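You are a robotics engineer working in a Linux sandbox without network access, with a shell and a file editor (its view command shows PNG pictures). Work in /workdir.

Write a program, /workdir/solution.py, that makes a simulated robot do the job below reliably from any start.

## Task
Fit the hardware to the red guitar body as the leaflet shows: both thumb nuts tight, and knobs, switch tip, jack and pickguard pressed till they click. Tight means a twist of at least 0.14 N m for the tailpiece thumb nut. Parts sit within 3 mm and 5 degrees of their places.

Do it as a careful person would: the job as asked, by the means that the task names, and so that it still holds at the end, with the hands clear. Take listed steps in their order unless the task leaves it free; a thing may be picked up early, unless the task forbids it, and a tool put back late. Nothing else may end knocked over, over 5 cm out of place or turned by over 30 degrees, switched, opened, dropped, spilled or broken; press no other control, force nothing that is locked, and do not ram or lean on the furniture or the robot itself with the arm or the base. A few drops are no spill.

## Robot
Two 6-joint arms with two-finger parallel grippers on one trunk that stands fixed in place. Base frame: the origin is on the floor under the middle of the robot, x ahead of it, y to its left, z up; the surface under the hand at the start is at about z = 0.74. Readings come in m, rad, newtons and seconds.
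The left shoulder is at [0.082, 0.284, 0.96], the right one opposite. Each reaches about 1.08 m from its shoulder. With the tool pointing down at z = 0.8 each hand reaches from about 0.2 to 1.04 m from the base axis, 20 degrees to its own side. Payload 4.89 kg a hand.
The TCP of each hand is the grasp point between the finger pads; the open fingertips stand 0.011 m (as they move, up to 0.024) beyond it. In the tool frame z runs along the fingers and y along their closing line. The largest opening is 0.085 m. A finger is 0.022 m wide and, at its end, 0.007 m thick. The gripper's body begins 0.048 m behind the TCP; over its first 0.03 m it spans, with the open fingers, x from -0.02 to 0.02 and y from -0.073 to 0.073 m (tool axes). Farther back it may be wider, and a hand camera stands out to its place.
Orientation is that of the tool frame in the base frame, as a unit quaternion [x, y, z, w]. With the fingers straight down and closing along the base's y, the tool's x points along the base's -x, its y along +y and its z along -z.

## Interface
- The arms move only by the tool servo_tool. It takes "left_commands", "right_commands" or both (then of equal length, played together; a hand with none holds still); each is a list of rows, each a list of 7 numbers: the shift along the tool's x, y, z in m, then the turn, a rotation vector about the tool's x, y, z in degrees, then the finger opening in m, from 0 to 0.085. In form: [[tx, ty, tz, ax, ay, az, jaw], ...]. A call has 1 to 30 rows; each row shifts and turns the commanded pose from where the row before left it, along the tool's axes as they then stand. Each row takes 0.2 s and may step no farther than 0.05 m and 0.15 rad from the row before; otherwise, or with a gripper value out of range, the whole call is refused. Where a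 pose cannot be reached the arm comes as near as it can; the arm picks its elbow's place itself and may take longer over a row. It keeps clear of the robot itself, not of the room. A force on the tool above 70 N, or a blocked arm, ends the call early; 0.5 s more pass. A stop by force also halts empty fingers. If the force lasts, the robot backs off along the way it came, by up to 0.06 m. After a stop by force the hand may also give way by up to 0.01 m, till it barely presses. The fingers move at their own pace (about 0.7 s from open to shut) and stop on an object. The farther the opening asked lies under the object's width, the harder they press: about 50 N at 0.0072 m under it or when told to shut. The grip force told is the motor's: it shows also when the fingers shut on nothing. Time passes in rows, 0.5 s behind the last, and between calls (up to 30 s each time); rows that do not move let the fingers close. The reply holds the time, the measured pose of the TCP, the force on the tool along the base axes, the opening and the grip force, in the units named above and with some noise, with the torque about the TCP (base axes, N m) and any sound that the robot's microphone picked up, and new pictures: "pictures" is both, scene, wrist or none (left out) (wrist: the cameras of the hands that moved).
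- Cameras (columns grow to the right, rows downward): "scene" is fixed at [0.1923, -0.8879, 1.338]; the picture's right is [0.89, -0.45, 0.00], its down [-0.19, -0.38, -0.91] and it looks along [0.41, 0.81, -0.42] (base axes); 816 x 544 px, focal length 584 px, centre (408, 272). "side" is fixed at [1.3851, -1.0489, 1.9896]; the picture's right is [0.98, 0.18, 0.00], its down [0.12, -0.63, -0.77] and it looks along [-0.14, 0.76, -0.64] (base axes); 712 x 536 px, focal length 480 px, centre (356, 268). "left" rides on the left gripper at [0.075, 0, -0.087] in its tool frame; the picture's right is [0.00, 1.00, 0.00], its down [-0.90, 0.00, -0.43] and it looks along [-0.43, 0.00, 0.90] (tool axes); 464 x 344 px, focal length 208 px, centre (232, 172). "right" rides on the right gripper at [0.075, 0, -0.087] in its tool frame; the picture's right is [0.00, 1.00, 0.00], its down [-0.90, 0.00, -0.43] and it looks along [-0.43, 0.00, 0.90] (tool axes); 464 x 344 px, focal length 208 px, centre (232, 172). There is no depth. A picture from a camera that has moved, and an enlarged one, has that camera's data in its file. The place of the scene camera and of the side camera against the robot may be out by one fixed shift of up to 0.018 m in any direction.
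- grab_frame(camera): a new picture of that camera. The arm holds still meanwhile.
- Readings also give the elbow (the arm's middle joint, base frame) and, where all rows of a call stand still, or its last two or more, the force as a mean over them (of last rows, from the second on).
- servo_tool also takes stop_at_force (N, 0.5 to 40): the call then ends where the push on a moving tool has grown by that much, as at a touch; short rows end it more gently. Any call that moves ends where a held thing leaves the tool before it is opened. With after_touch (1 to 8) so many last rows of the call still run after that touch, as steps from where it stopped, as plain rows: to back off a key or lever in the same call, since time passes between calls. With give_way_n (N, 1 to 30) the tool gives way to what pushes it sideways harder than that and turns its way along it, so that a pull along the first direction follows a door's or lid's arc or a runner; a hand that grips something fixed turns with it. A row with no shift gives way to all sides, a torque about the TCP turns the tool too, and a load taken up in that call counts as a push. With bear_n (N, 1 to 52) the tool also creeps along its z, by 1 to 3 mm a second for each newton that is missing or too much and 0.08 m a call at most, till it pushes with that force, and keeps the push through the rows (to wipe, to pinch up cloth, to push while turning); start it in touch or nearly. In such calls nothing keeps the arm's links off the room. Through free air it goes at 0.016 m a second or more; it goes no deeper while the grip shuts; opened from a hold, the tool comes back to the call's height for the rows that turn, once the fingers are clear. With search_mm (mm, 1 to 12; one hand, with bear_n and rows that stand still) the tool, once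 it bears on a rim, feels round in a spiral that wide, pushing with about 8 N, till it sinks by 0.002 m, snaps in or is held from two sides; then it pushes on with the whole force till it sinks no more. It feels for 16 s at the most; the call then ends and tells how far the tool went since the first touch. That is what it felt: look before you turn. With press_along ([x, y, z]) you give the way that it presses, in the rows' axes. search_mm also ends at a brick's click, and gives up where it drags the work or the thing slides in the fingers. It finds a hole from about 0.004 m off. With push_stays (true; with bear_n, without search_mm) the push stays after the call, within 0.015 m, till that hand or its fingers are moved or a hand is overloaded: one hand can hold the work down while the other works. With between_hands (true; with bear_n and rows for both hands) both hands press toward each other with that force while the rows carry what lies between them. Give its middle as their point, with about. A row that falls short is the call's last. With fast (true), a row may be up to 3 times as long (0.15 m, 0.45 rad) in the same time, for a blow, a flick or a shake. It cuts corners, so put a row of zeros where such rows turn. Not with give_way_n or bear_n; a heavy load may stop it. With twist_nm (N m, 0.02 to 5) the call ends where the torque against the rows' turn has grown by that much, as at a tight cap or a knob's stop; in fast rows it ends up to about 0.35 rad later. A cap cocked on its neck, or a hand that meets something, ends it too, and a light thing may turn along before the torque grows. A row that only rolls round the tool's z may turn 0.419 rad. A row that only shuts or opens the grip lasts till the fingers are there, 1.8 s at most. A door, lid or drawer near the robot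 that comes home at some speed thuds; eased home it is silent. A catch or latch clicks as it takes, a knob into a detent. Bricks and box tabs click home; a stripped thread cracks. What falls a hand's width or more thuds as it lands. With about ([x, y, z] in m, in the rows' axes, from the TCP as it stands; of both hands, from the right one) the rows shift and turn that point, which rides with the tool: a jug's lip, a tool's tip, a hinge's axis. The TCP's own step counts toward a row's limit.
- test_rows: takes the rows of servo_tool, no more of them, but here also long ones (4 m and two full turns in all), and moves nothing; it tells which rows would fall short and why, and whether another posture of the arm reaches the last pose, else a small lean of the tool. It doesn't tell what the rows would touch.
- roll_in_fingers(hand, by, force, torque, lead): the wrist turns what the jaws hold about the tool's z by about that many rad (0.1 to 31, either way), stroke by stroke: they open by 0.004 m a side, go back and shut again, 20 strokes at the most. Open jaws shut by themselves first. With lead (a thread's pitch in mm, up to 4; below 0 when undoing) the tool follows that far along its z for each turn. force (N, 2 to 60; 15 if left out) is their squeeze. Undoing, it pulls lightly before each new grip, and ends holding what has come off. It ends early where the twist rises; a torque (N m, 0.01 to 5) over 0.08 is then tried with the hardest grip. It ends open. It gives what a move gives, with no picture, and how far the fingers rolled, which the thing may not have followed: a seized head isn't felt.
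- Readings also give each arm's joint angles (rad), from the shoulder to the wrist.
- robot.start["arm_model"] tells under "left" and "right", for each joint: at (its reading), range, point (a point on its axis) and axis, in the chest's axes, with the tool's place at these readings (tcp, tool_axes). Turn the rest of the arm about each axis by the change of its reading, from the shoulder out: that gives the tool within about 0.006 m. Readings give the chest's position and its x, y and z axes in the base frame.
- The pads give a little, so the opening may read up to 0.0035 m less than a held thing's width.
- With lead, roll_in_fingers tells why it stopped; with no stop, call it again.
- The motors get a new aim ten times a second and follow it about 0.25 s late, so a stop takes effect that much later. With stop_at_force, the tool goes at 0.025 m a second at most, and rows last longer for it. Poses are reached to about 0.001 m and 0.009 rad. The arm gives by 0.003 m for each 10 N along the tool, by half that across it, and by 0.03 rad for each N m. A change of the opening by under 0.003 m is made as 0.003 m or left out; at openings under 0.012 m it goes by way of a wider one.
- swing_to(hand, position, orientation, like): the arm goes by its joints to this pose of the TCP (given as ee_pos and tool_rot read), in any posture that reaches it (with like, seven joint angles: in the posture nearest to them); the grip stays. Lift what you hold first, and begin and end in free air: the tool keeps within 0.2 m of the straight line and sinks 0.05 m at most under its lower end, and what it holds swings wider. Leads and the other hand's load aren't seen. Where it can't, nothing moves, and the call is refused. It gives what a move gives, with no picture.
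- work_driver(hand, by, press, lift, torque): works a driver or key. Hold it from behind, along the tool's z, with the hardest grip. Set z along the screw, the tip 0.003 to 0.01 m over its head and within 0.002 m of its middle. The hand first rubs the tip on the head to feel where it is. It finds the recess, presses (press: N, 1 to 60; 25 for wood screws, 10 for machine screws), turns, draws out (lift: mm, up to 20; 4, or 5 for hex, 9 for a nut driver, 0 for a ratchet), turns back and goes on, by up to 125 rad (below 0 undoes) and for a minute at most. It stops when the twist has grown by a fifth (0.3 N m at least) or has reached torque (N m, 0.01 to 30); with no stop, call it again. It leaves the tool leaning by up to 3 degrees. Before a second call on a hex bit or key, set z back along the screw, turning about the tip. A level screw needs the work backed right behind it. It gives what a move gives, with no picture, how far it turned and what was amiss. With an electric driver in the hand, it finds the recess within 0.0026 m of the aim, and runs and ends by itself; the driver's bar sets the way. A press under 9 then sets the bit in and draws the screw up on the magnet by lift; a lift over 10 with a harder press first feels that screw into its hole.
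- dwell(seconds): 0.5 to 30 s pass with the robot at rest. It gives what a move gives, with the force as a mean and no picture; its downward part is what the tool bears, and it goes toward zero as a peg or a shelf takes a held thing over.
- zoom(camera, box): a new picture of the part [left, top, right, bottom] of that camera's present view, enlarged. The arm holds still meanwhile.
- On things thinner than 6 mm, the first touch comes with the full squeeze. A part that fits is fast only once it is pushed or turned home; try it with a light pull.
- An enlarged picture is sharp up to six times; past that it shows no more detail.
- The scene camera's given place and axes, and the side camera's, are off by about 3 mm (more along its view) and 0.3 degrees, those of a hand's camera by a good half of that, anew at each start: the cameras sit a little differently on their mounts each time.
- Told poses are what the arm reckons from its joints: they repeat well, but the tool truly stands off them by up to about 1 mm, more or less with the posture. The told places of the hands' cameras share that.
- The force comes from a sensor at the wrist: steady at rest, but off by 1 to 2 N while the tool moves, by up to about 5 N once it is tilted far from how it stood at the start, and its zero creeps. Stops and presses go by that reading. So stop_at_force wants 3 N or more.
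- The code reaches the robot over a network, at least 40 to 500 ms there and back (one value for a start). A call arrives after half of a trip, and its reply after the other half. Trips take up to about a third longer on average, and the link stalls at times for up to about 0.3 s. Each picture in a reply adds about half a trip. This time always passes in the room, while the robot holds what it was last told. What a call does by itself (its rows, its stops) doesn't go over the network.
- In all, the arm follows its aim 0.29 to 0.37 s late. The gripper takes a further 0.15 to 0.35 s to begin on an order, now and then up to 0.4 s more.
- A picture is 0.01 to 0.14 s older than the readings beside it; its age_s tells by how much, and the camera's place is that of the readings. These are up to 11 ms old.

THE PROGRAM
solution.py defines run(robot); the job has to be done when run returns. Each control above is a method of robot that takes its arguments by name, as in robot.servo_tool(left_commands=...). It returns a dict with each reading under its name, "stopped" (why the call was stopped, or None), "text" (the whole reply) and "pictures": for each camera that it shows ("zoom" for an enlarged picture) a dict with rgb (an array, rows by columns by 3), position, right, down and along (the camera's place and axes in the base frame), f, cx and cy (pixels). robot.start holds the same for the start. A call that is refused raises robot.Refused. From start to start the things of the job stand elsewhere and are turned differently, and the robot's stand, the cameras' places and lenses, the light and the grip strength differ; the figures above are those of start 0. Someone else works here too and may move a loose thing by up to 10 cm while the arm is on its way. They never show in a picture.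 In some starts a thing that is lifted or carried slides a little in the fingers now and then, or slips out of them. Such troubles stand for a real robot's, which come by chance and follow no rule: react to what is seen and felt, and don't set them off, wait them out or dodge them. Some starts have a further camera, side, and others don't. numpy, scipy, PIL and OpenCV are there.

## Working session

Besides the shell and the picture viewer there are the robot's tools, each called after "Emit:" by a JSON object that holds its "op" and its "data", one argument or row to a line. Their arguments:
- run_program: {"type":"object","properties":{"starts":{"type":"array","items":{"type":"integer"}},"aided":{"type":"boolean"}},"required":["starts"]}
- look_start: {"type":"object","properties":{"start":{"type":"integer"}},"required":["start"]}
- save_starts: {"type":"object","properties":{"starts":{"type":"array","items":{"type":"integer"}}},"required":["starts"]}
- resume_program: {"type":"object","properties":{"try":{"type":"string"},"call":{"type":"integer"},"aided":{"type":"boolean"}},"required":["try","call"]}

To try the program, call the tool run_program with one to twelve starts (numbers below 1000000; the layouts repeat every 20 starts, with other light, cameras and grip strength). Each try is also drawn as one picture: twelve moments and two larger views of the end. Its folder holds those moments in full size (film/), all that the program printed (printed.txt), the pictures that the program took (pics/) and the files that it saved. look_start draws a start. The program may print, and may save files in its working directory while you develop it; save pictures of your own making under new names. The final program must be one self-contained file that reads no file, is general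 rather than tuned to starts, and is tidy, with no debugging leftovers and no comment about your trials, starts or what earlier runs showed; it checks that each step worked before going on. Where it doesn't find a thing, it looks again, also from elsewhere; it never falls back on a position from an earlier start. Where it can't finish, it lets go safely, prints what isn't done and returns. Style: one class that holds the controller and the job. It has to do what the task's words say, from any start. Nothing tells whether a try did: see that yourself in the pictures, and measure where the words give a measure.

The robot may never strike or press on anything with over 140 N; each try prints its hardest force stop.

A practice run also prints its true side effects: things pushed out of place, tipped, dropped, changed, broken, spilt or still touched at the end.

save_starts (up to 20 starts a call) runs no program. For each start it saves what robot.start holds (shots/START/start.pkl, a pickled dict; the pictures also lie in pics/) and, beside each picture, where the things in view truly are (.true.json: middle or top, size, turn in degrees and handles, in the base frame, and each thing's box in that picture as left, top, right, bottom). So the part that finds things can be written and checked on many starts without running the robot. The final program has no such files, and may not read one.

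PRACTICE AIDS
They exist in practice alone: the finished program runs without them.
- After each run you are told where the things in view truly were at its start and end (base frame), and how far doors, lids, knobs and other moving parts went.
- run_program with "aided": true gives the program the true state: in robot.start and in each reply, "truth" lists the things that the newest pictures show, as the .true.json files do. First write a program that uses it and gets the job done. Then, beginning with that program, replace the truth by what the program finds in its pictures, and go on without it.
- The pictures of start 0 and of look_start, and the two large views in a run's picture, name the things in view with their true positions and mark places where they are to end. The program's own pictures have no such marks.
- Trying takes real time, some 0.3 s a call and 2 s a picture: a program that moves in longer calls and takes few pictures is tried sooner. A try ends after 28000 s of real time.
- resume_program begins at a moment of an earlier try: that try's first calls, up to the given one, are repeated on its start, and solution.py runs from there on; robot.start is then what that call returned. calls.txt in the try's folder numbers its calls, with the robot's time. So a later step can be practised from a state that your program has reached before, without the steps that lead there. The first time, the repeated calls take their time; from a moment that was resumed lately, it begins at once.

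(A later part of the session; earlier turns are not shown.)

```bash
cd /workdir && cat src/c_parts.py
```

```text
# ---------------------------------------------------------------- the guitar and its hardware
# The body's axes: x toward the neck, y away from the control cavity, z = 0 on its face.

BOARD_LEVEL, TABLE_LEVEL = -38 * MM, -47 * MM
BOARD_OUTLINE = oblong(800, 320, at=(11, -20))
FIXTURES = [(oblong(30, 29, at=(291, -45)), 13), *[(oblong(9, 25, at=(x, -119)), 17) for x in (310, 342)]]
BODY_OUTLINE = np.array([
    (-169, 0), (-165, -68), (-152, -102), (-130, -124), (-96, -130), (-48, -126), (0, -116), (48, -106),
    (136, -110), (156, -102), (161, -86), (143, -64), (146, -45), (172, -34), (174, -4), (172, 30),
    (186, 58), (189, 78), (160, 95), (132, 102), (88, 97), (48, 87), (24, 89), (-12, 102), (-52, 120),
    (-84, 125), (-112, 122), (-136, 110), (-156, 84), (-167, 52)], float)
GUARD_OUTLINE = np.array([
    (-59.5, 17.4), (-58.9, 10.8), (-55.1, 3.6), (-50.2, -2.1), (-43.8, -6.8), (-35.2, -11.2), (-25.9, -14.7),
    (-15.3, -18.0), (-5.2, -20.3), (8.1, -22.5), (25.5, -24.0), (39.1, -23.8), (47.1, -22.9), (55.2, -21.0),
    (60.3, -17.7), (61.5, -13.8), (60.2, -7.2), (56.0, 4.4), (55.9, 14.8), (54.5, 19.2), (49.4, 22.3),
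    (40.7, 23.8), (29.0, 24.4), (-2.5, 24.1), (-31.4, 24.6), (-45.1, 24.2), (-56.1, 22.0)])
STRINGS = (np.arange(6) - 2.5) * 10.22
SHAFTS, LEVER = (-45, -12, 21), 50


def body_drawing():
    pieces = [pocket(oblong(34.7, 84.6, 6.15, (x, 0))) for x in (-3.9, 86.2)]
    pieces += [pocket(oblong(114.5, 21.5, at=(-69.1, -89))), pocket(oblong(44, 51.9, at=(136.4, 0)), 3),
               mark(circle(16, (-142, -20)), 0), mark(circle(4.7, (44.2, -71.1)), 0),
               mark(circle(4.7, (104.3, -71.1)), 0)]
    for sign in (1, -1):
        post, stud = (-44, 37.05 * sign), (-88, 41.1 * sign)
        pieces += [mark(circle(16.4, post), 5.1), rod(3.7, 5.1, 14.7, post, sharp=()),
                   mark(circle(14.3, stud), 3.2), rod(5.9, 3.2, 21.3, stud, sharp=())]
    return pieces


def board_drawing():
    level = BOARD_LEVEL / MM
    return [mark(BOARD_OUTLINE, level)] + [block(outline, level, level + height) for outline, height in FIXTURES]


def stand_drawing(height):
    """The leaflet on its stand, about the middle of its lower edge, up to a height on the page."""
    page = block(oblong(420, height, at=(0, height / 2)), -0.5, 0, sharp=(1,))
    if height < 297:
        page.edges = [tuple(column[1:] for column in page.edges[1])]
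    return [placed(page, turn("x", 63), (0, 0, 3))]


def part_drawings():
    """Each kind of part upright about its middle, with its length along x."""
    case = oblong(84.4, 34.45, 6.65)
    pickup = [solid((-12.25, oblong(82, 32, 5.5)), (-10.5, case), (10, case), (12.25, oblong(83.2, 33.25, 6.05)),
                    sharp=(1, 3))] + [mark(circle(5.25, (x, 0)), 13.15) for x in STRINGS]
    bar = oblong(87, 13, 4)
    bridge = [solid((-6.5, bar), (1.4, bar), (2.4, oblong(85, 11, 3)), sharp=(0,))]
    bridge += [solid((2.4, oblong(9.05, 5.8, at=(x, 0))), (6.2, oblong(9.05, 0.3, at=(x, 0))), sharp=(0,))
               for x in STRINGS]
    bar, face = oblong(99.4, 17.5, 7.9), oblong(96.2, 14.3, 6.3)
    tailpiece = [solid((-5.6, face), (-4.1, bar), (4.2, bar), (5.7, face), sharp=(1,))]
    guard = [block(GUARD_OUTLINE, 5.5, 8, sharp=(1,))]
    for sign in (1, -1):
        bridge += [mark(circle(4.15, (37.07 * sign, 0)), z, facing) for z, facing in ((2.4, 1), (-6.5, -1))]
        tailpiece += [mark(circle(6.35, (41 * sign, 0)), z, facing) for z, facing in ((5.7, 1), (-5.6, -1))]
        tailpiece += [placed(mark(circle(2.4, (x, -0.6 * sign), 8), 8.75), turn("x", 90 * sign)) for x in STRINGS]
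        peg = (30 * sign, 0)
        guard += [mark(circle(5.85, peg), 8.4), rod(9, -1, 5.5, peg, sharp=(0,)), rod(4.8, -8.5, -1, peg, sharp=())]
    nut = [lathed((-5.5, 19.7), (-4.75, 21.2), (4.75, 21.2), (5.5, 19.7)),
           mark(circle(6.55), 5.5), mark(circle(6.55), -5.5, -1)]
    jack = [rod(15.8, -13.2, 4.4, sharp=(0,)), lathed((4.4, 30), (6.2, 32.15), (7.5, 19), sharp=(1,)),
            rod(17.1, 7.5, 13.45, sides=6), mark(circle(6.15), 13.45)]
    plate = [block(oblong(113, 21), -15.2, -1.2, sharp=(0,)), block(oblong(132.1, 29.3, 12.3), -1.2, 0, sharp=(1,)),
             rod(9.75, 0, 6.3, (LEVER, 0), sharp=(1,)), rod(3.2, 6.3, 13.1, (LEVER, 0), sharp=(1,))]
    plate += [rod(5.7, 2.4, 11.7, (x, 0), sharp=(1,)) for x in SHAFTS]
    knob = [lathed((-8, 20.6), (-7.1, 22.15), (-1.6, 22.4), (6.45, 20.2), (8, 17.15), sharp=(1, 4)),
            mark(circle(6.2), -8, -1)]
    tip = [lathed((-7.85, 10.45), (-5.65, 11.8), (4.9, 11.8), (7.85, 6.15)), mark(circle(3.55), -7.85, -1)]
    plug = [rod(14.3, -14, 13), rod(12.5, -19, -14), rod(6.3, -49, -19, sharp=()), rod(7, 13, 22, sharp=())]
    return {"black pickup": pickup, "cream pickup": pickup, "bridge": bridge, "tailpiece": tailpiece,
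            "thumb nut": nut, "jack": jack, "control plate": plate, "knob": knob, "switch tip": tip,
            "pickguard": guard, "patch plug": plug}


def pinch(rotation, middle, width, span, length=0.0, step=0.0, cost=0.0):
    """Where the pads may close on a part: along the y of these axes, about middle.

    They meet it between the heights in span, over length along x; the second
    pad's place lies higher than the first's by step.
    """
    patch = lattice((-length / 2, 0, span[0]), (length / 2, 0, span[1]), 2.0)
    return SimpleNamespace(pose=frame(np.array(middle) * MM, rotation), width=width * MM, cost=cost,
                           patches=[(patch + sign * step / 2 * UP) * MM for sign in (1, -1)],
                           offsets=(0,) if length else (0, 3, -3, 6, -6))


def bar_pinches(width, span, places, thickness=None):
    """Across a bar's sides and, for one that lies on its side, across its top and bottom."""
    pinches = [pinch(np.eye(3), (x, 0, 0), width, span, 24, cost=abs(x) / 25) for x in places]
    if thickness:
        low, high = thickness
        pinches += [pinch(turn("x", 90), (x, 0, (low + high) / 2), high - low, (2 - width / 2, width / 2 - 2), 24,
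                          cost=2 + abs(x) / 25) for x in places]
    return pinches


def round_pinches(width, span, cost=0.0):
    return [pinch(turn("z", around), (0, 0, 0), width, span, cost=cost) for around in range(0, 180, 15)]


def guard_pinches():
    """Across the pickguard's long edges, a little askew if need be, and across both its pegs."""
    pinches = [pinch(turn("z", 90), (0, 0, 0), 69, (-1, 5), cost=2)]
    for x, skew in itertools.product((-28, -20, -10, 0, 12, 25), range(-15, 16, 5)):
        curved = np.interp(min(x + 11, 30), *GUARD_OUTLINE[1:12].T)
        width, lean = 24.3 - curved, np.radians(skew)
        pinches.append(pinch(turn("x", skew), (x, (24.3 + curved) / 2, 6.75),
                             width * np.cos(lean) + 2.5 * abs(np.sin(lean)), (-1, 1), 16,
                             width * np.sin(lean), abs(x - 10) / 25 + abs(skew) / 4))
    return pinches


def grip_row(pose, width, cost, approach=None, span=None):
    """The tool's pose and opening once the fingers are shut, and before, if they turn the part in shutting."""
    return pose, width, cost, pose if approach is None else approach, span or width


def guard_face_grips():
    """The pickguard mostly leans on one edge. These grips take the raised edge by its faces and swing it up."""
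    for x, sign, slant, swing, side in itertools.product((-25, -10, 5, 20, 35), (1, -1), (0, 25, -25),
                                                         (0, 8, 16, 24), (0, 180)):
        edge = 24.3 if sign > 0 else np.interp(x, *GUARD_OUTLINE[1:15].T)
        axes = turn("z", slant) @ turn("x", 90 * sign) @ turn("z", side)
        pose = frame(np.array([x, edge - 14 * sign, 6.75]) * MM - fingertip_reach(0) * axes[:, 2], axes)
        hinge = frame((0, -24 * sign * MM, 6.75 * MM))
        span = 6 * MM + 2 * (abs(edge) + 24) * MM * np.sin(np.radians(swing))
        yield grip_row(pose, 2.5 * MM, 3 + abs(x) / 40 + abs(slant) / 25 + swing / 12,
                       hinge @ frame(rotation=turn("x", swing * sign)) @ inverse(hinge) @ pose, span)


def pinch_grips(pinches, skin):
    """All tool poses, in the part's axes, in which the pads get a fair bite on it."""
    for spot in pinches:
        tip, boxes = fingertip_reach(spot.width), hand_boxes(spot.width + 1.6 * MM)[:7]
        for lean, side in itertools.product(range(0, 360, 15), (0, 180)):
            axes = turn("y", lean) @ turn("z", side)
            patches = [patch @ axes for patch in spot.patches]
            nearest = max(patch[:, 2].min() for patch in patches)
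            shifts = np.array([(x * MM, 0, nearest + depth * MM - tip) for x in spot.offsets
                               for depth in (2, 2.7, 3.5, 4.5, 5.5, 7, 9, 12)])
            inside = [patch - shifts[:, None] for patch in patches]
            bites = np.min([np.minimum(np.minimum(tip - p[..., 2], 0.012 - np.abs(p[..., 0])),
                                       p[..., 2] - tip + 0.036).max(axis=1) for p in inside], axis=0)
            points = place(inverse(spot.pose), skin) @ axes
            points = points[(np.abs(points[:, 1]) > spot.width / 2 + 0.8 * MM) | (points[:, 2] < nearest - 0.03)]
            struck = in_boxes(points[::3] - shifts[:, None], boxes).any(axis=1)
            for shift, bite in zip(shifts[~struck], bites[~struck]):
                if bite > 1.5 * MM:
                    yield grip_row(spot.pose @ frame(axes @ shift, axes), spot.width,
                                   spot.cost + 12 * MM / min(bite, 9 * MM) + abs(shift[0]) / 0.02)


def grip_table(kind):
    rows = [*pinch_grips(kind.pinches, kind.skin), *(guard_face_grips() if kind.name == "pickguard" else ())]
    return SimpleNamespace(**dict(zip(("pose", "width", "cost", "approach", "span"), map(np.array, zip(*rows)))))


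def bar_attitudes(rolls, pitches, step, period):
    return np.array([turn("z", yaw) @ turn("y", pitch) @ turn("x", roll)
                     for roll, pitch, yaw in itertools.product(rolls, pitches, np.arange(0, period, step))])


def round_attitudes(count, spins=(0,)):
    return np.array([aligning(UP, axis) @ turn("z", around)
                     for axis in [UP, -UP, *sphere_points(count)] for around in spins])


def unlike(kind, one, other):
    """Whether two attitudes of a part differ clearly, its symmetries aside."""
    if kind.round:
        return all(angle(one @ same[:, 2], other[:, 2]) > 20 for same in kind.turns)
    return all(np.trace((one @ same).T @ other) < 1 + 2 * np.cos(np.radians(20)) for same in kind.turns)


def shape_of(name, drawing, spacing=1.0, **traits):
    """All that is needed to look for a thing in pictures."""
    model = edge_model(drawing, spacing)
    corners = np.vstack([shape.corners for shape in model.solids.values()])
    radius = np.linalg.norm(corners, axis=1).max()
    shown = visible_edges(model, np.array([0.2, 0.2, 1]) * (0.25 + 3 * radius))
    traits = {"turns": [np.eye(3)], "round": False, "corners": corners, **traits}
    return SimpleNamespace(name=name, drawing=drawing, model=model, radius=radius, outlines={},
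                           edge_length=model.length[shown].sum(), **traits)


def catalogue():
    """The kinds of loose thing.

    colour bounds hue, saturation and value; turns are a part's symmetries; rolls
    are the ways a long part mostly lies; entry is the way from the first touch
    to the seat; presses are the places along it for pushing it home; steady is
    the lean (degrees) from which it falls back upright.
    """
    half = [np.eye(3), turn("z", 180)]
    white, places = ((0, 0, 0.62), (360, 0.25, 1)), (0, 10, -10, 20, -20)
    pickup = dict(pinches=bar_pinches(34.3, (-10, 11.5), (0, 12, -12, 22, -22), (-12.25, 13)), turns=half,
                  rolls=(0, 90, 180), entry=14.5)
    hexagon = [pinch(turn("z", around), (0, 0, 0), 14.8, (8, 13.4), 6) for around in (0, 60, 120)]
    kinds = {
        "black pickup": dict(colour=((0, 0, 0), (360, 1, 0.54)), **pickup),
        "cream pickup": dict(colour=((15, 0.06, 0.55), (90, 0.5, 1)), **pickup),
        "bridge": dict(pinches=bar_pinches(13, (-6, 1.5), places, (-6.5, 6.3)), turns=half, rolls=(0, 90, 180),
                       entry=9.6, colour=((0, 0, 0), (360, 0.8, 1))),
        "tailpiece": dict(pinches=bar_pinches(17.6, (-5, 3.7), places, (-5.5, 5.5)), turns=half, rolls=(0, 90),
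                          entry=18, upright_bias=0.14),
        "thumb nut": dict(pinches=round_pinches(21, (-4.7, 4.7)), turns=[np.eye(3), turn("x", 180)], round=True,
                          entry=7, screws=True, upright_bias=0, steady=30),
        "jack": dict(pinches=hexagon + round_pinches(32, (4.4, 6.4), 2) + round_pinches(15.7, (-13, 0), 2),
                     round=True, entry=18, clicks=True),
        "control plate": dict(pinches=bar_pinches(29.2, (-1.5, 0), (0, 15, -15, 30, -30), (-15.3, 13)),
                              rolls=(0, 25, -25, 72, -72, 135, -135), entry=14),
        "knob": dict(pinches=round_pinches(22, (-7, 4)), round=True, entry=11, clicks=True, steady=30,
                     colour=((24, 0.42, 0.45), (56, 1, 1))),
        "switch tip": dict(pinches=round_pinches(11.8, (-5.6, 4.9)), round=True, entry=9, clicks=True, colour=white),
        "pickguard": dict(pinches=guard_pinches(), rolls=(0, 16, -16, 32, -32, 50, -50, 180), entry=7.5, clicks=True,
                          presses=(0, 0.03, -0.03), colour=white),
        "patch plug": dict(pinches=[], round=True, colour=((0, 0.45, 0.2), (360, 1, 1)), upright_bias=0)}
    defaults = dict(clicks=False, screws=False, presses=(0,), steady=10, upright_bias=0.05,
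                    colour=((0, 0, 0), (360, 0.55, 1)))
    for name, drawing in part_drawings().items():
        kind = kinds[name] = shape_of(name, drawing, **{**defaults, **kinds[name]})
        kind.skin = skin_of(kind.model)
        kind.press_points = at_height([(x, 0) for x in kind.presses], kind.corners[:, 2].max())
        kind.grips = grip_table(kind) if kind.pinches else None
        if name == "patch plug":
            kind.likely = kind.possible = bar_attitudes((90,), (0,), 4, 360)
        elif kind.round:
            kind.likely, kind.possible = round_attitudes(60), round_attitudes(300, (0, 20, 40)[:1 + 2 * (name == "jack")])
        else:
            kind.likely = bar_attitudes(kind.rolls, (0,), 4, 360 // len(kind.turns))
            kind.possible = bar_attitudes(range(0, 360, 15), (0, 11, -11, 22, -22), 3, 360 // len(kind.turns))
        kind.propped = kind.likely
        if not kind.round:
            leaning = bar_attitudes((0, 16, -16), (0, 11, -11, 20, -20), 4, 360 // len(kind.turns))
            kind.propped = np.vstack([kind.likely, leaning])
        kind.upright = kind.possible[kind.possible[:, 2, 2] > kind.possible[:, 2, 2].max() - 1e-4]
    return kinds


def leaflet():
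    """The steps in their order: the kind of part and its seat, in the body's axes."""
    across, plate = turn("z", 90), np.array([-69.1, -89, 1.5])
    seats = [("black pickup", (-3.9, 0, -2.6), across), ("cream pickup", (86.2, 0, -2.6), across),
             ("bridge", (-44, 0, 11.8), across), ("tailpiece", (-88, 0, 9), across),
             ("thumb nut", (-88, 41.1, 20), None), ("thumb nut", (-88, -41.1, 20), None),
             ("jack", (-142, -20, -4.5), None), ("control plate", plate, None)]
    seats += [("knob", plate + (x, 0, 10), None) for x in SHAFTS]
    seats += [("switch tip", plate + (LEVER, 0, 13.5), None), ("pickguard", (74.25, -71.1, 1), None)]
    return [(name, frame(np.array(position) * MM, rotation)) for name, position, rotation in seats]
```

```bash
cd /workdir && cat src/d_robot.py
```

```text
class GuitarJob:
    """Controls both arms and does the job. A step that goes wrong raises RuntimeError and is tried anew."""

    def __init__(self, robot):
        self.robot = robot
        self.state = dict(robot.start)
        self.jaw = dict.fromkeys(HANDS, OPEN)
        self.held = dict.fromkeys(HANDS)
        self.mount = {hand: inverse(self.tool(hand)) @ self.camera_pose(robot.start["pictures"][hand])
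                      for hand in HANDS}
        self.lens = {hand: robot.start["pictures"][hand] for hand in HANDS}
        self.correction = {hand: np.eye(4) for hand in HANDS}
        self.kinds = catalogue()
        self.steps = [SimpleNamespace(kind=self.kinds[name], seat=seat, fitted=None, placed=None, hand=None, fast=False)
                      for name, seat in leaflet()]
        self.sightings, self.loose, self.mistaken, self.tried_grips = [], [], [], []
        self.body = self.bench = self.terrain = None
        self.body_skin = skin_of(edge_model(body_drawing()))
        self.slab = convex(lattice((-0.2, -0.14, -0.04), (0.2, 0.14, -0.001), 1.0))
        self.clutter = {}
        self.calibrated = dict.fromkeys(HANDS, False)
        self.body_doubted, self.lost = False, SimpleNamespace(kind=None, point=np.zeros(3))
        self.scans, self.stale = dict.fromkeys(HANDS, 0), set(HANDS)
        self.vain_searches = self.detours = 0
        self.reachable, self.seatings = {}, {}

    # ------------------------------------------------------------ the arms

    def call(self, control, **arguments):
        try:
            reply = getattr(self.robot, control)(**arguments)
        except self.robot.Refused as refusal:
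            raise RuntimeError(f"{control} was refused: {refusal}") from refusal
        self.listen(reply["text"])
        self.state.update(reply)
        for hand in HANDS:
            if self.held[hand] and "left the tool" in (reply["stopped"] or "") and hand + "_commands" in arguments:
                self.held[hand].gone = True
        return reply

    def listen(self, text):
        """A snap tells that the part nearest to the fingers has come fast, a pop that it has come loose."""
        sounds = re.findall("snap|click|pop", " ".join(re.findall("^heard.*", text, re.MULTILINE)))
        if sounds and self.body is not None:
            tips = np.array([place(self.tool(hand), (0, 0, 0.02)) for hand in HANDS])
            steps = [step for step in self.steps if step.kind.clicks]
            gaps = [np.linalg.norm(tips - (self.body @ step.seat)[:3, 3], axis=1).min() for step in steps]
            if min(gaps) < 0.08:
                steps[int(np.argmin(gaps))].fast = sounds[-1] != "pop"

    def tool(self, hand):
        return frame(self.state[hand + "_ee_pos"], Rotation.from_quat(self.state[hand + "_tool_rot"]).as_matrix())

    def opening(self, hand):
        return float(np.clip(self.state[hand + "_opening"], 0, OPEN))

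    def shoulder(self, hand):
        return self.forward(hand, self.robot.start["arm_model"][hand]["at"])[1][0]

    def forward(self, hand, joints):
        """The tool's pose at these joint angles, and a point on each joint's axis with its direction."""
        arm = self.robot.start["arm_model"][hand]
        link = frame(self.state["chest position"], np.transpose(self.state["chest axes"]))
        points, axes = [], []
        for point, axis, change in zip(np.array(arm["point"]), np.array(arm["axis"]), np.subtract(joints, arm["at"])):
            points.append(place(link, point))
            axes.append(link[:3, :3] @ axis)
            rotation = spin(axis * change)
            link = link @ frame(point - rotation @ point, rotation)
        return link @ frame(arm["tcp"], np.transpose(arm["tool_axes"])), np.array(points), np.array(axes)

    def solve(self, hand, goal):
        """Joint angles for a tool pose, well inside their ranges and away from singular postures, or None."""
        arm = self.robot.start["arm_model"][hand]
        low, high = np.transpose(arm["range"])
        joints = np.array(arm["at"])
        pose, points, axes = self.forward(hand, joints)
        if np.linalg.norm(goal[:3, 3] - 0.24 * goal[:3, 2] - points[0]) > 1.03:
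            return None
        x = pose[:3, :3].T @ aligning(goal[:3, 2], pose[:3, 2]) @ goal[:3, 0]
        joints[6] += np.arctan2(x[1], x[0]) * np.sign(axes[6] @ pose[:3, 2])
        for _ in range(20):
            pose, points, axes = self.forward(hand, joints)
            error = np.r_[goal[:3, 3] - pose[:3, 3], 0.3 * rotvec(goal[:3, :3] @ pose[:3, :3].T)]
            if np.linalg.norm(error) < 0.3 * MM:
                joints[6] = (joints[6] + np.pi) % (2 * np.pi) - np.pi
                inside = np.all((high == low) | ((joints > low + 0.15) & (joints < high - 0.15)))
                return joints if inside and joints[3] > 0.25 and 0.45 < joints[5] < np.pi - 0.45 else None
            jacobian = np.c_[np.cross(axes, pose[:3, 3] - points), 0.3 * axes].T
            step = jacobian.T @ np.linalg.solve(jacobian @ jacobian.T + 1e-5 * np.eye(6), error)
            joints = joints + step * min(1, 0.5 / np.abs(step).max())
            joints[3] = max(joints[3], 0.1)
        return None

    def servo(self, hand, poses, rest=0, **options):
        """Runs the tool through poses, one a row, and then rests; stops early where a call is stopped."""
        path = [self.tool(hand)] + list(poses)
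        steps = [inverse(a) @ b for a, b in zip(path, path[1:])] + [np.eye(4)] * rest
        rows = [[*step[:3, 3].tolist(), *np.degrees(rotvec(step[:3, :3])).tolist(), float(self.jaw[hand])]
                for step in steps]
        for first in range(0, len(rows), 30):
            reply = self.call("servo_tool", **{hand + "_commands": rows[first:first + 30]}, **options)
            if reply["stopped"]:
                break
        return reply

    @staticmethod
    def line(start, goal, pace):
        """Poses along the straight way to the goal, at most pace apart."""
        shift, turned = goal[:3, 3] - start[:3, 3], rotvec(goal[:3, :3] @ start[:3, :3].T)
        count = int(max(np.linalg.norm(shift) / pace, np.linalg.norm(turned) / 0.13)) + 1
        return [frame(start[:3, 3] + share * shift, spin(share * turned) @ start[:3, :3])
                for share in np.arange(1, count + 1) / count]

    def through(self, corners, pace):
        return [pose for a, b in zip(corners, corners[1:]) if not np.allclose(a, b) for pose in self.line(a, b, pace)]

    def go(self, hand, poses, rest=1):
        """Moves through free air and makes sure that the tool got there."""
        reply = self.servo(hand, poses, rest)
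        if reply["stopped"]:
            raise RuntimeError(f"the {hand} hand was stopped: {reply['stopped']}")
        if self.missed(hand, poses[-1]) > 6 * MM:
            self.servo(hand, self.line(self.tool(hand), poses[-1], 0.02), 2)
            if self.missed(hand, poses[-1]) > 6 * MM:
                raise RuntimeError(f"the {hand} hand fell short of its goal")

    def missed(self, hand, goal):
        error = inverse(self.tool(hand)) @ goal
        return np.linalg.norm(error[:3, 3]) + 0.05 * np.linalg.norm(rotvec(error[:3, :3]))

    def glide(self, hand, goal, pace=0.02):
        self.go(hand, self.line(self.tool(hand), goal, pace))

    def settle(self, hand, goal):
        """Brings the tool exactly to a nearby goal."""
        for _ in range(4):
            self.go(hand, self.line(self.tool(hand), goal, 0.01), rest=3)
            if self.missed(hand, goal) < 0.25 * MM:
                break

    def feel(self, hand, goal, force, pace=1 * MM):
        """Creeps toward the goal and tells whether a touch ended the move."""
        reply = self.servo(hand, self.line(self.tool(hand), goal, pace), rest=1, stop_at_force=force)
        return bool(reply["stopped"])

    def ease_off(self, hand):
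        """Takes the load off the tool, which would else spring forward as the fingers open."""
        for _ in range(6):
            tool, force = self.tool(hand), np.array(self.state[hand + "_force"])
            if np.linalg.norm(force) < 6.5:
                break
            give = 0.12 * MM * (force + tool[:3, 2] * (force @ tool[:3, 2]))
            self.servo(hand, self.line(tool, shifted(tool, give), 3 * MM), rest=2)

    def bear_down(self, hand, force, **options):
        self.servo(hand, [], rest=10, bear_n=force, press_along=(self.tool(hand)[:3, :3].T @ -UP).tolist(), **options)
        self.ease_off(hand)

    def set_jaw(self, hand, opening):
        self.jaw[hand] = float(np.clip(opening, 0, OPEN))
        self.servo(hand, [], rest=3)

    def within_reach(self, hand, pose):
        """The pose, drawn in toward the shoulder as far as it takes for the arm to reach it."""
        outward = (pose[:3, 3] - self.shoulder(hand)) * (1, 1, 0)
        pulls = np.arange(0, np.linalg.norm(outward) - 0.72, 0.01)
        poses = (shifted(pose, -pull * unit(outward)) for pull in pulls)
        return next((one for one in poses if self.solve(hand, one) is not None), pose)

    def way_to(self, hand, goal):
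        """Poses along the straight way to the goal, in which the tool turns as the joints would turn it."""
        start, joints = self.tool(hand), np.array(self.state[hand + "_joint angles"])
        target = self.solve(hand, goal)
        if target is None:
            raise RuntimeError(f"the {hand} hand cannot reach its goal")
        shift, change = goal[:3, 3] - start[:3, 3], target - joints
        count = int(max(np.linalg.norm(shift) / 0.04, np.abs(change).max() / 0.125)) + 1
        return [start] + [frame(start[:3, 3] + share * shift, self.forward(hand, joints + share * change)[0][:3, :3])
                          for share in np.arange(1, count) / count] + [goal]

    def travel(self, hand, goal, margin=12 * MM):
        """Goes to the goal over everything on the way, no higher than need be."""
        way, level = self.way_to(hand, goal), 0.0
        for _ in range(4):
            across = [self.within_reach(hand, shifted(pose, max(level - pose[2, 3], 0) * UP)) for pose in way]
            probes = np.array(self.through(across, 0.01))
            lack = margin - self.room_on_way(hand, probes)
            if lack.max() < 0.5 * MM:
                break
            level = max(level, (probes[:, 2, 3] + lack).max())
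        self.go(hand, self.through([way[0], across[0]], 0.025) + self.through(across, 0.045)
                + self.through([across[-1], goal], 0.025), rest=2)

    def park(self, hand):
        """Takes the empty hand up and out to its own side."""
        goal = frame((0.42, 0.56 * SIDE[hand], self.bench[2, 3] + 0.25), pointing_down())
        if self.missed(hand, goal) > 0.02:
            self.travel(hand, goal, 0.04)

    def use(self, hand):
        self.park(OTHER[hand])

    # ------------------------------------------------------------ the hand cameras

    @staticmethod
    def camera_pose(picture):
        axes = np.c_[picture["right"], picture["down"], picture["along"]]
        return frame(picture["position"], Rotation.from_matrix(axes).as_matrix())

    def camera(self, hand, tool):
        """The hand's camera at a tool pose, without a picture."""
        lens = self.lens[hand]
        return SimpleNamespace(pose=tool @ self.mount[hand] @ self.correction[hand], f=lens["f"],
                               centre=np.array([lens["cx"], lens["cy"]]), size=np.array(lens["rgb"].shape[1::-1]))

    def hand_shapes(self, hand, tool):
        return [moved(tool, convex(lattice(low, high, 1.0))) for low, high in hand_boxes(self.opening(hand))[:7]]

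    def zoom(self, hand, box):
        picture = self.call("zoom", camera=hand, box=[int(round(side)) for side in box])["pictures"]["zoom"]
        told = self.camera_pose(picture)
        tool = told @ inverse(self.mount[hand])
        return SimpleNamespace(rgb=picture["rgb"], pose=told @ self.correction[hand], f=picture["f"],
                               centre=np.array([picture["cx"], picture["cy"]]), tool=tool, hand=hand,
                               blockers=self.hand_shapes(hand, tool), blurred={}, edges=None)

    def zoom_on(self, hand, points, border=6 * MM):
        """An enlarged picture that takes in these points, with a border round them."""
        camera = self.camera(hand, self.tool(hand))
        pixels = project(camera, points).clip(0, camera.size)
        low, high = pixels.min(axis=0), pixels.max(axis=0)
        extent = high - low + 2 * border * camera.f / np.linalg.norm(np.mean(points, axis=0) - camera.pose[:3, 3])
        half = camera.size / 2 * np.clip((extent / camera.size).max(), 1 / 6, 1)
        middle = ((low + high) / 2).clip(half, camera.size - half)
        return self.zoom(hand, np.r_[middle - half, middle + half])

    def calibrate(self, hand):
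        """Finds how the camera sits on its mount from where it sees the open finger pads."""
        back = inverse(self.mount[hand] @ self.correction[hand])
        pads = edge_model([placed(pad, back[:3, :3], back[:3, 3] / MM) for pad in pad_drawing()])
        camera = self.camera(hand, self.tool(hand))
        views = [self.zoom_on(hand, place(camera.pose, shape.corners), 4 * MM) for shape in pads.solids.values()]
        for view in views:
            view.pose, view.blockers = np.eye(4), []
        prior = (np.eye(4), np.eye(3), (3, 3, 3, 0.12, 0.12, 0.12))
        fits = [self.fit(pads, frame(shift * MM), views, (4, 2.5, 1.6, 1, 0.6, 0.4, 0.25), prior)
                for shift in lattice((-6, -6, -6), (6, 6, 6), 3.0)]
        scores = [self.agreement(pads, pose, views)[0] for pose in fits]
        if max(scores) > 0.62:
            self.correction[hand] = self.correction[hand] @ inverse(fits[int(np.argmax(scores))])
        return max(scores) > 0.62
```

```bash
cd /workdir && cat src/e_fit.py src/f_find.py
```

```text
    # ------------------------------------------------------------ fitting models to pictures

    @staticmethod
    def smoothed(view, step):
        if step not in view.blurred:
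            view.blurred[step] = cv2.GaussianBlur(np.ascontiguousarray(view.rgb), (0, 0), 0.75 * step)
        return view.blurred[step]

    @staticmethod
    def edges_in(view, model, pose):
        """Indices of the model's edge points that lie in the picture and show."""
        back = inverse(pose)
        blockers = [moved(back, shape) for shape in view.blockers]
        index = visible_edges(model, place(back, view.pose[:3, 3]), blockers)
        pixels = project(view, place(pose, model.points[index]))
        return index[((pixels > 3) & (pixels < np.array(view.rgb.shape[1::-1]) - 3)).all(axis=1)]

    def match_edges(self, view, model, pose, index, reach):
        """Looks across each model edge, as far as reach, for the picture's edge.

        Gives the points, their gaps to the edges found (m), the gaps' gradients
        with respect to the points, and how clear each edge is (0 to 1).
        """
        points = place(pose, model.points[index])
        local = place(inverse(view.pose), points)
        pixels = project(view, points)
        along = unit(project(view, points + 1e-4 * model.tangents[index] @ pose[:3, :3].T) - pixels)
        across = along[:, ::-1] * [1, -1]
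        grain = local[:, 2] / view.f
        span = max(reach / np.median(grain), 2.0)
        step = int(2 ** np.clip(np.round(np.log2(span / 7)), 0, 3))
        offsets = np.arange(-np.ceil(span / step) - 2, np.ceil(span / step) + 3) * step
        line = pixels[:, None] + offsets[:, None] * across[:, None]
        image = self.smoothed(view, step)
        profile = sum(sample(image, line + k * step * along[:, None]) for k in (-1.5, 0, 1.5)) / 3
        light = np.linalg.norm(profile[:, 1:-1], axis=2)
        slope = np.linalg.norm(profile[:, 2:] - profile[:, :-2], axis=2) / np.sqrt(0.25 + light / 300)
        left, middle, right = slope[:, :-2], slope[:, 1:-1], slope[:, 2:]
        clear = np.where((middle >= left) & (middle > right), middle ** 2 / (middle ** 2 + 14 ** 2), 0)
        bias = np.exp(-1.5 * (offsets[2:-2] / span) ** 2) * (middle + 1) ** 0.15
        best = np.arange(len(points)), (clear * bias).argmax(axis=1)
        bend = np.minimum(left[best] - 2 * middle[best] + right[best], -1e-6)
        found = offsets[2:-2][best[1]] + step * np.clip(0.5 * (left[best] - right[best]) / bend, -0.5, 0.5)
        gradient = np.c_[across, -(across * local[:, :2]).sum(axis=1) / local[:, 2]] @ view.pose[:3, :3].T
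        return SimpleNamespace(points=points, gap=found * grain, gradient=gradient, clear=clear[best],
                               length=model.length[index], grain=grain)

    @staticmethod
    def normal_equations(match, jacobian, reach):
        """Robust least squares terms; each 4 mm of edge counts as one reading."""
        noise = 0.3 * reach + 0.3 * match.grain
        weight = match.clear * match.length / (4 * MM) / noise ** 2 / (1 + (match.gap / noise) ** 2) ** 1.5
        return jacobian.T @ (jacobian * weight[:, None]), jacobian.T @ (weight * match.gap)

    def fit(self, model, pose, views, reaches=(2.5, 1.6, 1.0, 0.6, 0.4), prior=None):
        """Refines a pose by the pictures' edges.

        prior is (pose, axes, spreads): the expected pose, and its spread in three
        shifts (mm) and three turns (degrees) about those axes.
        """
        expected, axes, spreads = prior or (pose, np.eye(3), (8, 8, 8, 20, 20, 20))
        scaled = np.kron(np.eye(2), axes.T) / (np.array(spreads) * np.repeat([MM, np.pi / 180], 3))[:, None]
        stiffness = scaled.T @ scaled
        for reach in reaches:
            shown = [self.edges_in(view, model, pose) for view in views]
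            for _ in range(3):
                error = np.r_[expected[:3, 3] - pose[:3, 3], rotvec(expected[:3, :3] @ pose[:3, :3].T)]
                lhs, rhs = stiffness.copy(), stiffness @ error
                for view, index in zip(views, shown):
                    if len(index):
                        match = self.match_edges(view, model, pose, index, reach * MM)
                        jacobian = np.c_[match.gradient, np.cross(match.points - pose[:3, 3], match.gradient)]
                        a, b = self.normal_equations(match, jacobian, reach * MM)
                        lhs, rhs = lhs + a, rhs + b
                change = 1.3 * np.linalg.solve(lhs, rhs)
                pose = frame(pose[:3, 3] + change[:3], spin(change[3:]) @ pose[:3, :3])
        return pose

    def best_fit(self, model, seeds, views, reaches, spreads=(8, 8, 8, 20, 20, 20)):
        """Refines each of the seeds and returns the best result: the share of its edges confirmed, and its pose."""
        poses = [self.fit(model, seed, views, reaches, (seed, np.eye(3), spreads)) for seed in seeds]
        return max(((self.agreement(model, pose, views)[0], pose) for pose in poses), key=lambda one: one[0])

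    def agreement(self, model, pose, views):
        """The share of the model's visible edges that the pictures confirm, and their length per view."""
        confirmed = total = 0.0
        for view in views:
            index = self.edges_in(view, model, pose)
            if len(index):
                match = self.match_edges(view, model, pose, index, 0.5 * MM)
                near = np.exp(-0.5 * (match.gap / (0.2 * MM + 0.55 * match.grain)) ** 2)
                confirmed += (match.length * match.clear * near).sum()
                total += match.length.sum()
        return confirmed / max(total, 1e-9), total / len(views)


    # ------------------------------------------------------------ searching pictures

    def edge_pixels(self, view):
        """The picture's edges: their pixels, their directions and how clear they are."""
        image = self.smoothed(view, 1).astype(np.float32)
        dx, dy = (cv2.Sobel(image, cv2.CV_32F, *order) / 4 for order in ((1, 0), (0, 1)))
        xx, xy, yy = (dx * dx).sum(axis=2), (dx * dy).sum(axis=2), (dy * dy).sum(axis=2)
        slope = np.sqrt((xx + yy) / (0.25 + np.linalg.norm(image, axis=2) / 300))
        heading = np.arctan2(2 * xy, xx - yy) / 2
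        across = np.dstack([np.cos(heading), np.sin(heading)])
        pixels = np.indices(slope.shape)[::-1].transpose(1, 2, 0) + 0.5
        ridge = (slope > 8) & (slope >= sample(slope, pixels + across)) & (slope > sample(slope, pixels - across))
        return pixels[ridge], across[ridge][:, ::-1] * [1, -1], slope[ridge] ** 2 / (slope[ridge] ** 2 + 14 ** 2)

    def chart(self, views, middle, half, grain):
        """Lays the edges of pictures taken from one place out on the level square round middle.

        The chart has a layer of edge evidence for each of eight directions.
        """
        size, corner = int(2 * half / grain), middle[:2] - half
        layers, seen = np.zeros((8, size, size), np.uint8), np.zeros((size, size), np.uint8)
        for view in views:
            border = np.array([(0, 0), (1, 0), (1, 1), (0, 1)]) * view.rgb.shape[1::-1]
            outline = ((on_level(view, border, middle[2])[:, :2] - corner) / grain).clip(-9999, 9999)
            cv2.fillPoly(seen, [outline[:, ::-1].astype(np.int32)], 1)
            pixels, along, clear = view.edges = view.edges or self.edge_pixels(view)
            points = on_level(view, pixels, middle[2])[:, :2]
            cells = np.floor((points - corner) / grain).astype(int)
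            layer = direction_layer(on_level(view, pixels + along, middle[2])[:, :2] - points)
            inside = ((cells >= 0) & (cells < size)).all(axis=1)
            np.maximum.at(layers, (layer[inside], *cells[inside].T), (255 * clear[inside]).astype(np.uint8))
        for layer in layers:
            layer[:] = np.max([share * cv2.dilate(layer, np.ones((width, width), np.uint8))
                               for share, width in ((1, 1), (0.85, 3), (0.45, 5))], axis=0)
        layers = np.maximum(layers, ndimage.maximum_filter1d(layers, 3, axis=0, mode="wrap") // 4 * 3)
        busy = 0.4 * layers.mean(axis=0)
        for layer in layers:
            layer[:] = np.rint(LEVELS * np.where(seen, (layer - busy) / 222, 0.2).clip(0, 1))
        return SimpleNamespace(eye=views[0].pose[:3, 3], level=middle[2], corner=corner, grain=grain, layers=layers)

    def colour_map(self, views, ground):
        """The colours that pictures show at a grid of points, and which of the points they show."""
        rgb, seen = np.zeros(ground.shape, np.float32), np.zeros(ground.shape[:2], bool)
        for view in views:
            pixels = project(view, ground)
            inside = ((pixels > 0) & (pixels < view.rgb.shape[1::-1])).all(axis=2)
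            rgb[inside] = sample(self.smoothed(view, 1), pixels)[inside]
            seen |= inside
        return rgb, seen

    def erase_known(self, view):
        """Drops the picture's edges that belong to things already found, so that they mislead no more."""
        known = np.zeros(view.rgb.shape[:2], np.uint8)

        def outline(points):
            return project(view, points).clip(-9999, 9999).astype(np.int32)

        for points in [self.clutter["stand"][::7]] + [place(part.pose, part.kind.corners) for part in self.loose]:
            cv2.fillConvexPoly(known, cv2.convexHull(outline(points)), 1)
        cv2.polylines(known, [outline(place(self.bench, at_height(BOARD_OUTLINE, BOARD_LEVEL / MM) * MM))], True, 1)
        known = cv2.dilate(known | cord_coloured(view.rgb), np.ones((5, 5), np.uint8))
        edges = view.edges or self.edge_pixels(view)
        view.edges = tuple(column[known[tuple(edges[0].astype(int).T[::-1])] == 0] for column in edges)

    @staticmethod
    def outlines(kind, sights):
        """For each direction of sight, in the part's axes, evenly spread points of the edges that show."""
        nearest = (sights @ SIGHTS.T).argmax(axis=1)
        for k in set(nearest) - set(kind.outlines):
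            index = visible_edges(kind.model, (0.25 + 3 * kind.radius) * SIGHTS[k])
            run = np.cumsum(kind.model.length[index])
            kind.outlines[k] = index[np.searchsorted(run, (np.arange(PROBES) + 0.5) / PROBES * run[-1])]
        return np.array([kind.outlines[k] for k in nearest])

    def match_outlines(self, kind, chart, rotations, centres):
        """Edge evidence for the part in each attitude, at each shift within a window round its centre."""
        index = self.outlines(kind, np.einsum("nij,ni->nj", rotations, unit(chart.eye - centres)))
        rays = kind.model.points[index] @ rotations.transpose(0, 2, 1) + (centres - chart.eye)[:, None]
        tangents = kind.model.tangents[index] @ rotations.transpose(0, 2, 1)
        layer = direction_layer(tangents[..., :2] - rays[..., :2] * tangents[..., 2:] / rays[..., 2:])
        points = chart.eye[:2] + rays[..., :2] * (chart.level - chart.eye[2]) / rays[..., 2:]
        cells = np.floor((points - chart.corner) / chart.grain).astype(int) - WINDOW // 2
        windows = np.lib.stride_tricks.sliding_window_view(chart.layers, (WINDOW, WINDOW), axis=(1, 2))
        cells = cells.clip(0, windows.shape[1] - 1)
        total = np.zeros((len(rotations), WINDOW, WINDOW), np.uint8)
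        for k in range(PROBES):
            total += windows[layer[:, k], cells[:, k, 0], cells[:, k, 1]]
        return total

    def best_matches(self, kind, charts, spot, rotations, count=1):
        """The best few (evidence, pose) of a part that rests on the spot's level, in the window round it."""
        centres = spot - (rotations[:, 2] @ kind.corners.T).min(axis=1)[:, None] * UP
        evidence = np.zeros((len(rotations), WINDOW, WINDOW), np.uint16)
        for chart in charts:
            evidence += self.match_outlines(kind, chart, rotations, centres)
            peaks = evidence.reshape(len(rotations), -1).max(axis=1)
            keep = np.argsort(-peaks)[:max(len(peaks) // 4, 12 * count)]
            evidence, rotations, centres = evidence[keep], rotations[keep], centres[keep]
        matches = []
        for grid, rotation, centre in zip(evidence, rotations, centres):
            if len(matches) < count and all(unlike(kind, rotation, pose[:3, :3]) for _, pose in matches):
                shift = (np.array(np.unravel_index(grid.argmax(), grid.shape)) - WINDOW // 2) * charts[0].grain
                matches.append((grid.max() / (LEVELS * PROBES * len(charts)),
                                frame(centre + np.r_[shift, 0], rotation)))
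        return matches

    def floors(self, point, radius):
        """The levels on which a part at this place may rest."""
        heights = self.terrain.ground[self.cells(point + radius * SIGHTS[::5])]
        levels, counts = np.unique(heights.round(3), return_counts=True)
        return levels[counts > 2]

    @staticmethod
    def shows(view, point):
        pixel = project(view, point)
        return bool(((pixel > 0) & (pixel < view.rgb.shape[1::-1])).all())

    def has_colour(self, kind, pose, views):
        """Whether the part's main body shows in its kind's colour."""
        shape = kind.model.solids[0]
        corners = shape.corners[np.linspace(0, len(shape.corners) - 1, 24).astype(int)]
        points = place(pose, shape.centre + 0.65 * (corners - shape.centre))
        colours = [sample(self.smoothed(view, 1), project(view, point)[None, None])[0, 0]
                   for view in views for point in points if self.shows(view, point)]
        return bool(colours) and bool(coloured(np.median(colours, axis=0)[None, None], *kind.colour)[0, 0])

    def footing(self, kind, pose):
        """How far the part floats over the ground, and how far its middle overhangs the points it rests on."""
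        points = place(pose, kind.skin)
        least, most = (points[:, 2] - ground[self.cells(points)] for ground in self.terrain.ground_limits[::-1])
        gap = np.clip(0, np.partition(least, 3)[3], np.partition(most, 3)[3])
        contacts = cv2.convexHull((points[least < gap + 1.5 * MM, :2] / MM).astype(np.float32))
        return gap, max(-cv2.pointPolygonTest(contacts, tuple(pose[:2, 3] / MM), True), 0) * MM

    def rate(self, kind, pose, views):
        """A sighting: a pose weighed by the edges that it explains and by how likely a part is to lie so."""
        share, length = self.agreement(kind.model, pose, views)
        length *= len(views) / len({view.pose[:3, 3].round(2).tobytes() for view in views})
        gap, overhang = self.footing(kind, pose)
        doubt = min(max(abs(gap) - 2.5 * MM, 0) / 0.03, 0.15) + min(overhang / 0.04, 0.1)
        doubt += kind.upright_bias * min(1 - pose[2, 2], 1.5)
        return SimpleNamespace(kind=kind, pose=pose, share=share, sure=False,
                               rating=(share - 0.3) * min(length / kind.edge_length, 1.2) - doubt)

    def best_stations(self, stations, point):
        """The numbers of the nearest three places from which a picture shows the point."""
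        showing = [k for k, views in enumerate(stations) if any(self.shows(view, point) for view in views)]
        return sorted(showing, key=lambda k: np.linalg.norm(stations[k][0].pose[:3, 3] - point))[:3]

    @staticmethod
    def rocked(kind, pose):
        """The poses that a long part takes as either end is raised or lowered."""
        axis = unit(np.cross(UP, pose[:3, 0]))
        pivots = [frame(place(pose, (end * kind.radius, 0, 0))) for end in (0.8, -0.8)]
        return [pivot @ frame(rotation=spin(axis * np.radians(degrees))) @ inverse(pivot) @ pose
                for pivot in pivots for degrees in (4, -4, 8, -8)]

    def refine(self, kind, seeds, views, spreads=(6, 6, 2, 5, 5, 10)):
        """Fits each seed to the pictures and returns the best sighting."""
        poses = [self.fit(kind.model, seed, views, (2.5, 1.5, 0.9, 0.6), (seed, np.eye(3), spreads)) for seed in seeds]
        return max((self.rate(kind, pose, views) for pose in poses), key=lambda one: one.rating)

    def identify(self, kind, stations, point, spread=0.0):
        """The best sighting of a part of this kind near the point, or as much farther off as spread, or None."""
        stations = [[view for view in stations[k]
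                     if any(self.shows(view, point + kind.radius * sight) for sight in SIGHTS[::10])]
                    for k in self.best_stations(stations, point)]
        charts = [self.chart(views, point, kind.radius + spread + 0.03, 0.8 * MM) for views in stations]
        spots = [np.r_[spot, level] for spot in lattice(point[:2] - spread, point[:2] + spread, 0.025)
                 for level in self.floors(np.r_[spot, 0], kind.radius)]
        views, seeds = sum(stations, []), []
        for rotations, count in ((kind.upright, 1), (kind.likely, 2), (kind.possible, 4)):
            matches = [match for spot in spots for match in self.best_matches(kind, charts, spot, rotations, count)]
            seeds += [pose for _, pose in sorted(matches, key=lambda match: -match[0])[:count * (2 if spread else 1)]]
        best, flat = self.refine(kind, seeds, views), self.refine(kind, seeds[:1], views, (6, 6, 1, 0.2, 0.2, 10))
        if not kind.round and 0.36 < best.share < GOOD_FIT:
            best = self.refine(kind, [best.pose, *self.rocked(kind, best.pose)], views)
        flat.rating += 0.04
        best = max(best, flat, key=lambda one: one.rating)
        return best if best.share > 0.42 and best.rating > 0.04 and self.has_colour(kind, best.pose, views) else None

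    def candidates(self, kind, stations, matches, tried):
        """Yields the vacant places not tried yet that look like this kind of part, the likeliest first."""
        mistaken = [point for other, point in self.mistaken if other is kind]
        for evidence, pose in sorted(matches, key=lambda match: -match[0]):
            point = pose[:3, 3]
            views = sum((stations[k] for k in self.best_stations(stations, point)), [])
            if (evidence > 0.33 and all(np.linalg.norm(point - other) > 0.016 for other in tried + mistaken)
                    and self.is_vacant(kind, pose, 10 * MM) and self.has_colour(kind, pose, views)):
                tried.append(point)
                yield point

    def is_vacant(self, kind, pose, tolerance):
        """Whether a part could lie so without cutting deeply into anything on the map."""
        points = place(pose, kind.skin)
        cells = self.cells(points)
        depth = np.maximum(self.terrain.things[cells] - 2 * MM, self.terrain.ground[cells] - tolerance) - points[:, 2]
        return (depth > 0).mean() < 0.2

    def on_body(self, point):
        return self.terrain.ground[self.cells(point)] > self.bench[2, 3] - 0.01

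    def may_lie(self, kind, point):
        """A part is looked for on the body only if one of its kind was lost there."""
        near = kind is self.lost.kind and np.linalg.norm((point - self.lost.point)[:2]) < 0.12
        return near or not self.on_body(point)

    def rough_matches(self, kind, spots):
        """Yields the best match at each spot for each level on which the part may rest there."""
        for spot, charts in spots:
            levels = self.floors(spot, max(kind.radius, 0.02))
            for level in levels[levels < self.bench[2, 3] - 0.01 * (1 if kind is not self.lost.kind else -1)]:
                rotations = kind.propped if level < levels[-1] else kind.likely
                for evidence, pose in self.best_matches(kind, charts, np.r_[spot[:2], level], rotations):
                    if self.may_lie(kind, pose[:3, 3]):
                        yield evidence, pose

    def busy_spots(self, stations, spots):
        """Pairs each of the spots at which edges show with the charts that show it best."""
        charts = [self.chart(views, np.r_[views[0].pose[:2, 3] + (0.15, 0), spots[0, 2]], 0.42, 1.3 * MM)
                  for views in stations]
        paired = [(spot, [charts[k] for k in self.best_stations(stations, spot)]) for spot in spots
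                  if self.terrain.near[self.cells(spot)] < self.bench[2, 3] + 0.03]
        return [(spot, chosen) for spot, chosen in paired if any(self.has_edges(chart, spot) for chart in chosen)]

    def find_parts(self, stations, spots):
        """Looks round the spots for all things that are not accounted for, the plain cases first."""
        tried = {name: [] for name in self.kinds}
        for extra in (1, 3, 8):
            self.assign(CLEAR)
            kinds = [kind for kind in self.kinds.values() if self.missing(kind) and (kind.grips or extra < 8)]
            if extra > 1:
                for view in sum(stations, []):
                    self.erase_known(view)
            busy = self.busy_spots(stations, spots) if kinds else []
            for kind in kinds:
                points = self.candidates(kind, stations, list(self.rough_matches(kind, busy)), tried[kind.name])
                found = [self.identify(kind, stations, point)
                         for point in itertools.islice(points, self.missing(kind) + extra)]
                self.sightings += [one for one in found if one and self.may_lie(kind, one.pose[:3, 3])]
        self.assign()

    @staticmethod
    def weight(sighting):
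        return sighting.sure + sighting.share + sighting.rating + 0.3 * sighting.kind.edge_length

    def assign(self, least=0.0):
        """Picks the best sightings that go together as the loose things on the table."""
        self.loose = []
        self.map_terrain()
        for one in sorted(self.sightings, key=self.weight, reverse=True):
            wanted = self.wanted(one.kind) > sum(part.kind is one.kind for part in self.loose)
            if one.sure or (wanted and one.rating > least and self.is_vacant(one.kind, one.pose, 6 * MM)):
                self.loose.append(one)
                self.map_terrain()

    @staticmethod
    def has_edges(chart, spot):
        row, column = ((spot[:2] - chart.corner) / chart.grain).astype(int)
        return (chart.layers[:, max(row - 28, 0):row + 28, max(column - 28, 0):column + 28] >= LEVELS - 1).sum() > 20

    def wanted(self, kind):
        """How many of this kind may still lie about."""
        count = sum(step.kind is kind and step.fitted is None for step in self.steps) if kind.grips else 8
        return count - sum(held.kind is kind for held in self.held.values() if held)

    def missing(self, kind):
        """How many of this kind have not been seen clearly."""
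        clear = sum(part.kind is kind and part.rating > CLEAR for part in self.loose)
        return max(self.wanted(kind) - clear, 0)

    def find_cords(self, stations, spots):
        """Points on the patch cords: the strong colours that all stations show on the bare table."""
        ground = level_grid(spots.min(axis=0) - 0.1, spots.max(axis=0) + 0.1, 2 * MM,
                            self.bench[2, 3] + TABLE_LEVEL + 5 * MM)
        colours, seen = zip(*[self.colour_map(views, ground) for views in stations])
        votes = sum(ndimage.binary_dilation(cord_coloured(rgb)) for rgb in colours)
        points = ground[votes >= np.maximum(np.sum(seen, axis=0), 2)]
        return points[self.terrain.far[self.cells(points)] < points[:, 2] + 0.003]

    def find_large(self, kind, views, spots, rotations):
        """The best (share, pose) for a large thing that stands at one of the spots."""
        middle = (spots.min(axis=0) + spots.max(axis=0)) / 2
        charts = [self.chart([view], middle, np.abs(spots - middle).max() + 0.3, 2.2 * MM) for view in views]
        matches = [match for spot in spots for match in self.best_matches(kind, charts, spot, rotations)]
        seeds = [pose for _, pose in sorted(matches, key=lambda match: -match[0])[:4]]
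        return self.best_fit(kind.model, seeds, views, (8, 5, 3, 2, 1.2), (20, 20, 8, 0.2, 0.2, 5))

    def find_body(self, views):
        """Finds the body at the largest red patch of the pictures; tells whether it is there."""
        ground = level_grid((0.3, -0.5), (1.25, 0.5), 4 * MM, TABLE_HEIGHT - TABLE_LEVEL)
        rgb = self.colour_map(views, ground)[0]
        red = coloured(rgb, (0, 0.6, 0.3), (14, 1, 1)) | coloured(rgb, (345, 0.6, 0.3), (360, 1, 1))
        labels, count = ndimage.label(ndimage.binary_opening(red, iterations=3))
        if not count:
            return False
        centre = ground[labels == 1 + np.bincount(labels[labels > 0] - 1).argmax()].mean(axis=0)
        spots = centre + lattice((-0.06, -0.06, 0), (0.06, 0.06, 0), 0.06)
        body = shape_of("body", body_drawing(), 2.0, corners=np.zeros((1, 3)))
        share, pose = self.find_large(body, views, spots, bar_attitudes((0,), (0,), 1.5, 360))
        if share > 0.4:
            self.body = pose
        return share > 0.4

    def find_stand(self, views):
        """Finds the leaflet's stand behind the board and returns points all over it, or None."""
        spots = place(self.bench, at_height(lattice((-0.13, 0.2), (0.13, 0.32), 0.065), TABLE_LEVEL + 3 * MM))
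        rotations = np.array([self.bench[:3, :3] @ turn("z", yaw) for yaw in range(-35, 36)])
        share, pose = self.find_large(shape_of("stand", stand_drawing(110), 4.0), views, spots, rotations)
        if share < 0.35:
            return None
        ground = lattice((-0.213, -0.003), (0.213, 0.195), 2.5 * MM)
        return place(pose, np.c_[ground, np.minimum(0.012 + ground[:, 1] * np.tan(np.radians(63)), 0.27)])

    def find_bench(self, views):
        """Finds the board under the body and the stand behind it; tells whether they are there."""
        prior = (levelled(self.body), np.eye(3), (20, 20, 0.1, 0.01, 0.01, 5))
        self.bench = levelled(self.fit(edge_model(board_drawing(), 4.0), prior[0], views, (16, 10, 6, 3, 2, 1.2), prior))
        self.map_ground()
        stand = self.find_stand(views)
        if stand is not None:
            self.clutter["stand"] = stand
            self.map_terrain()
        return stand is not None
```

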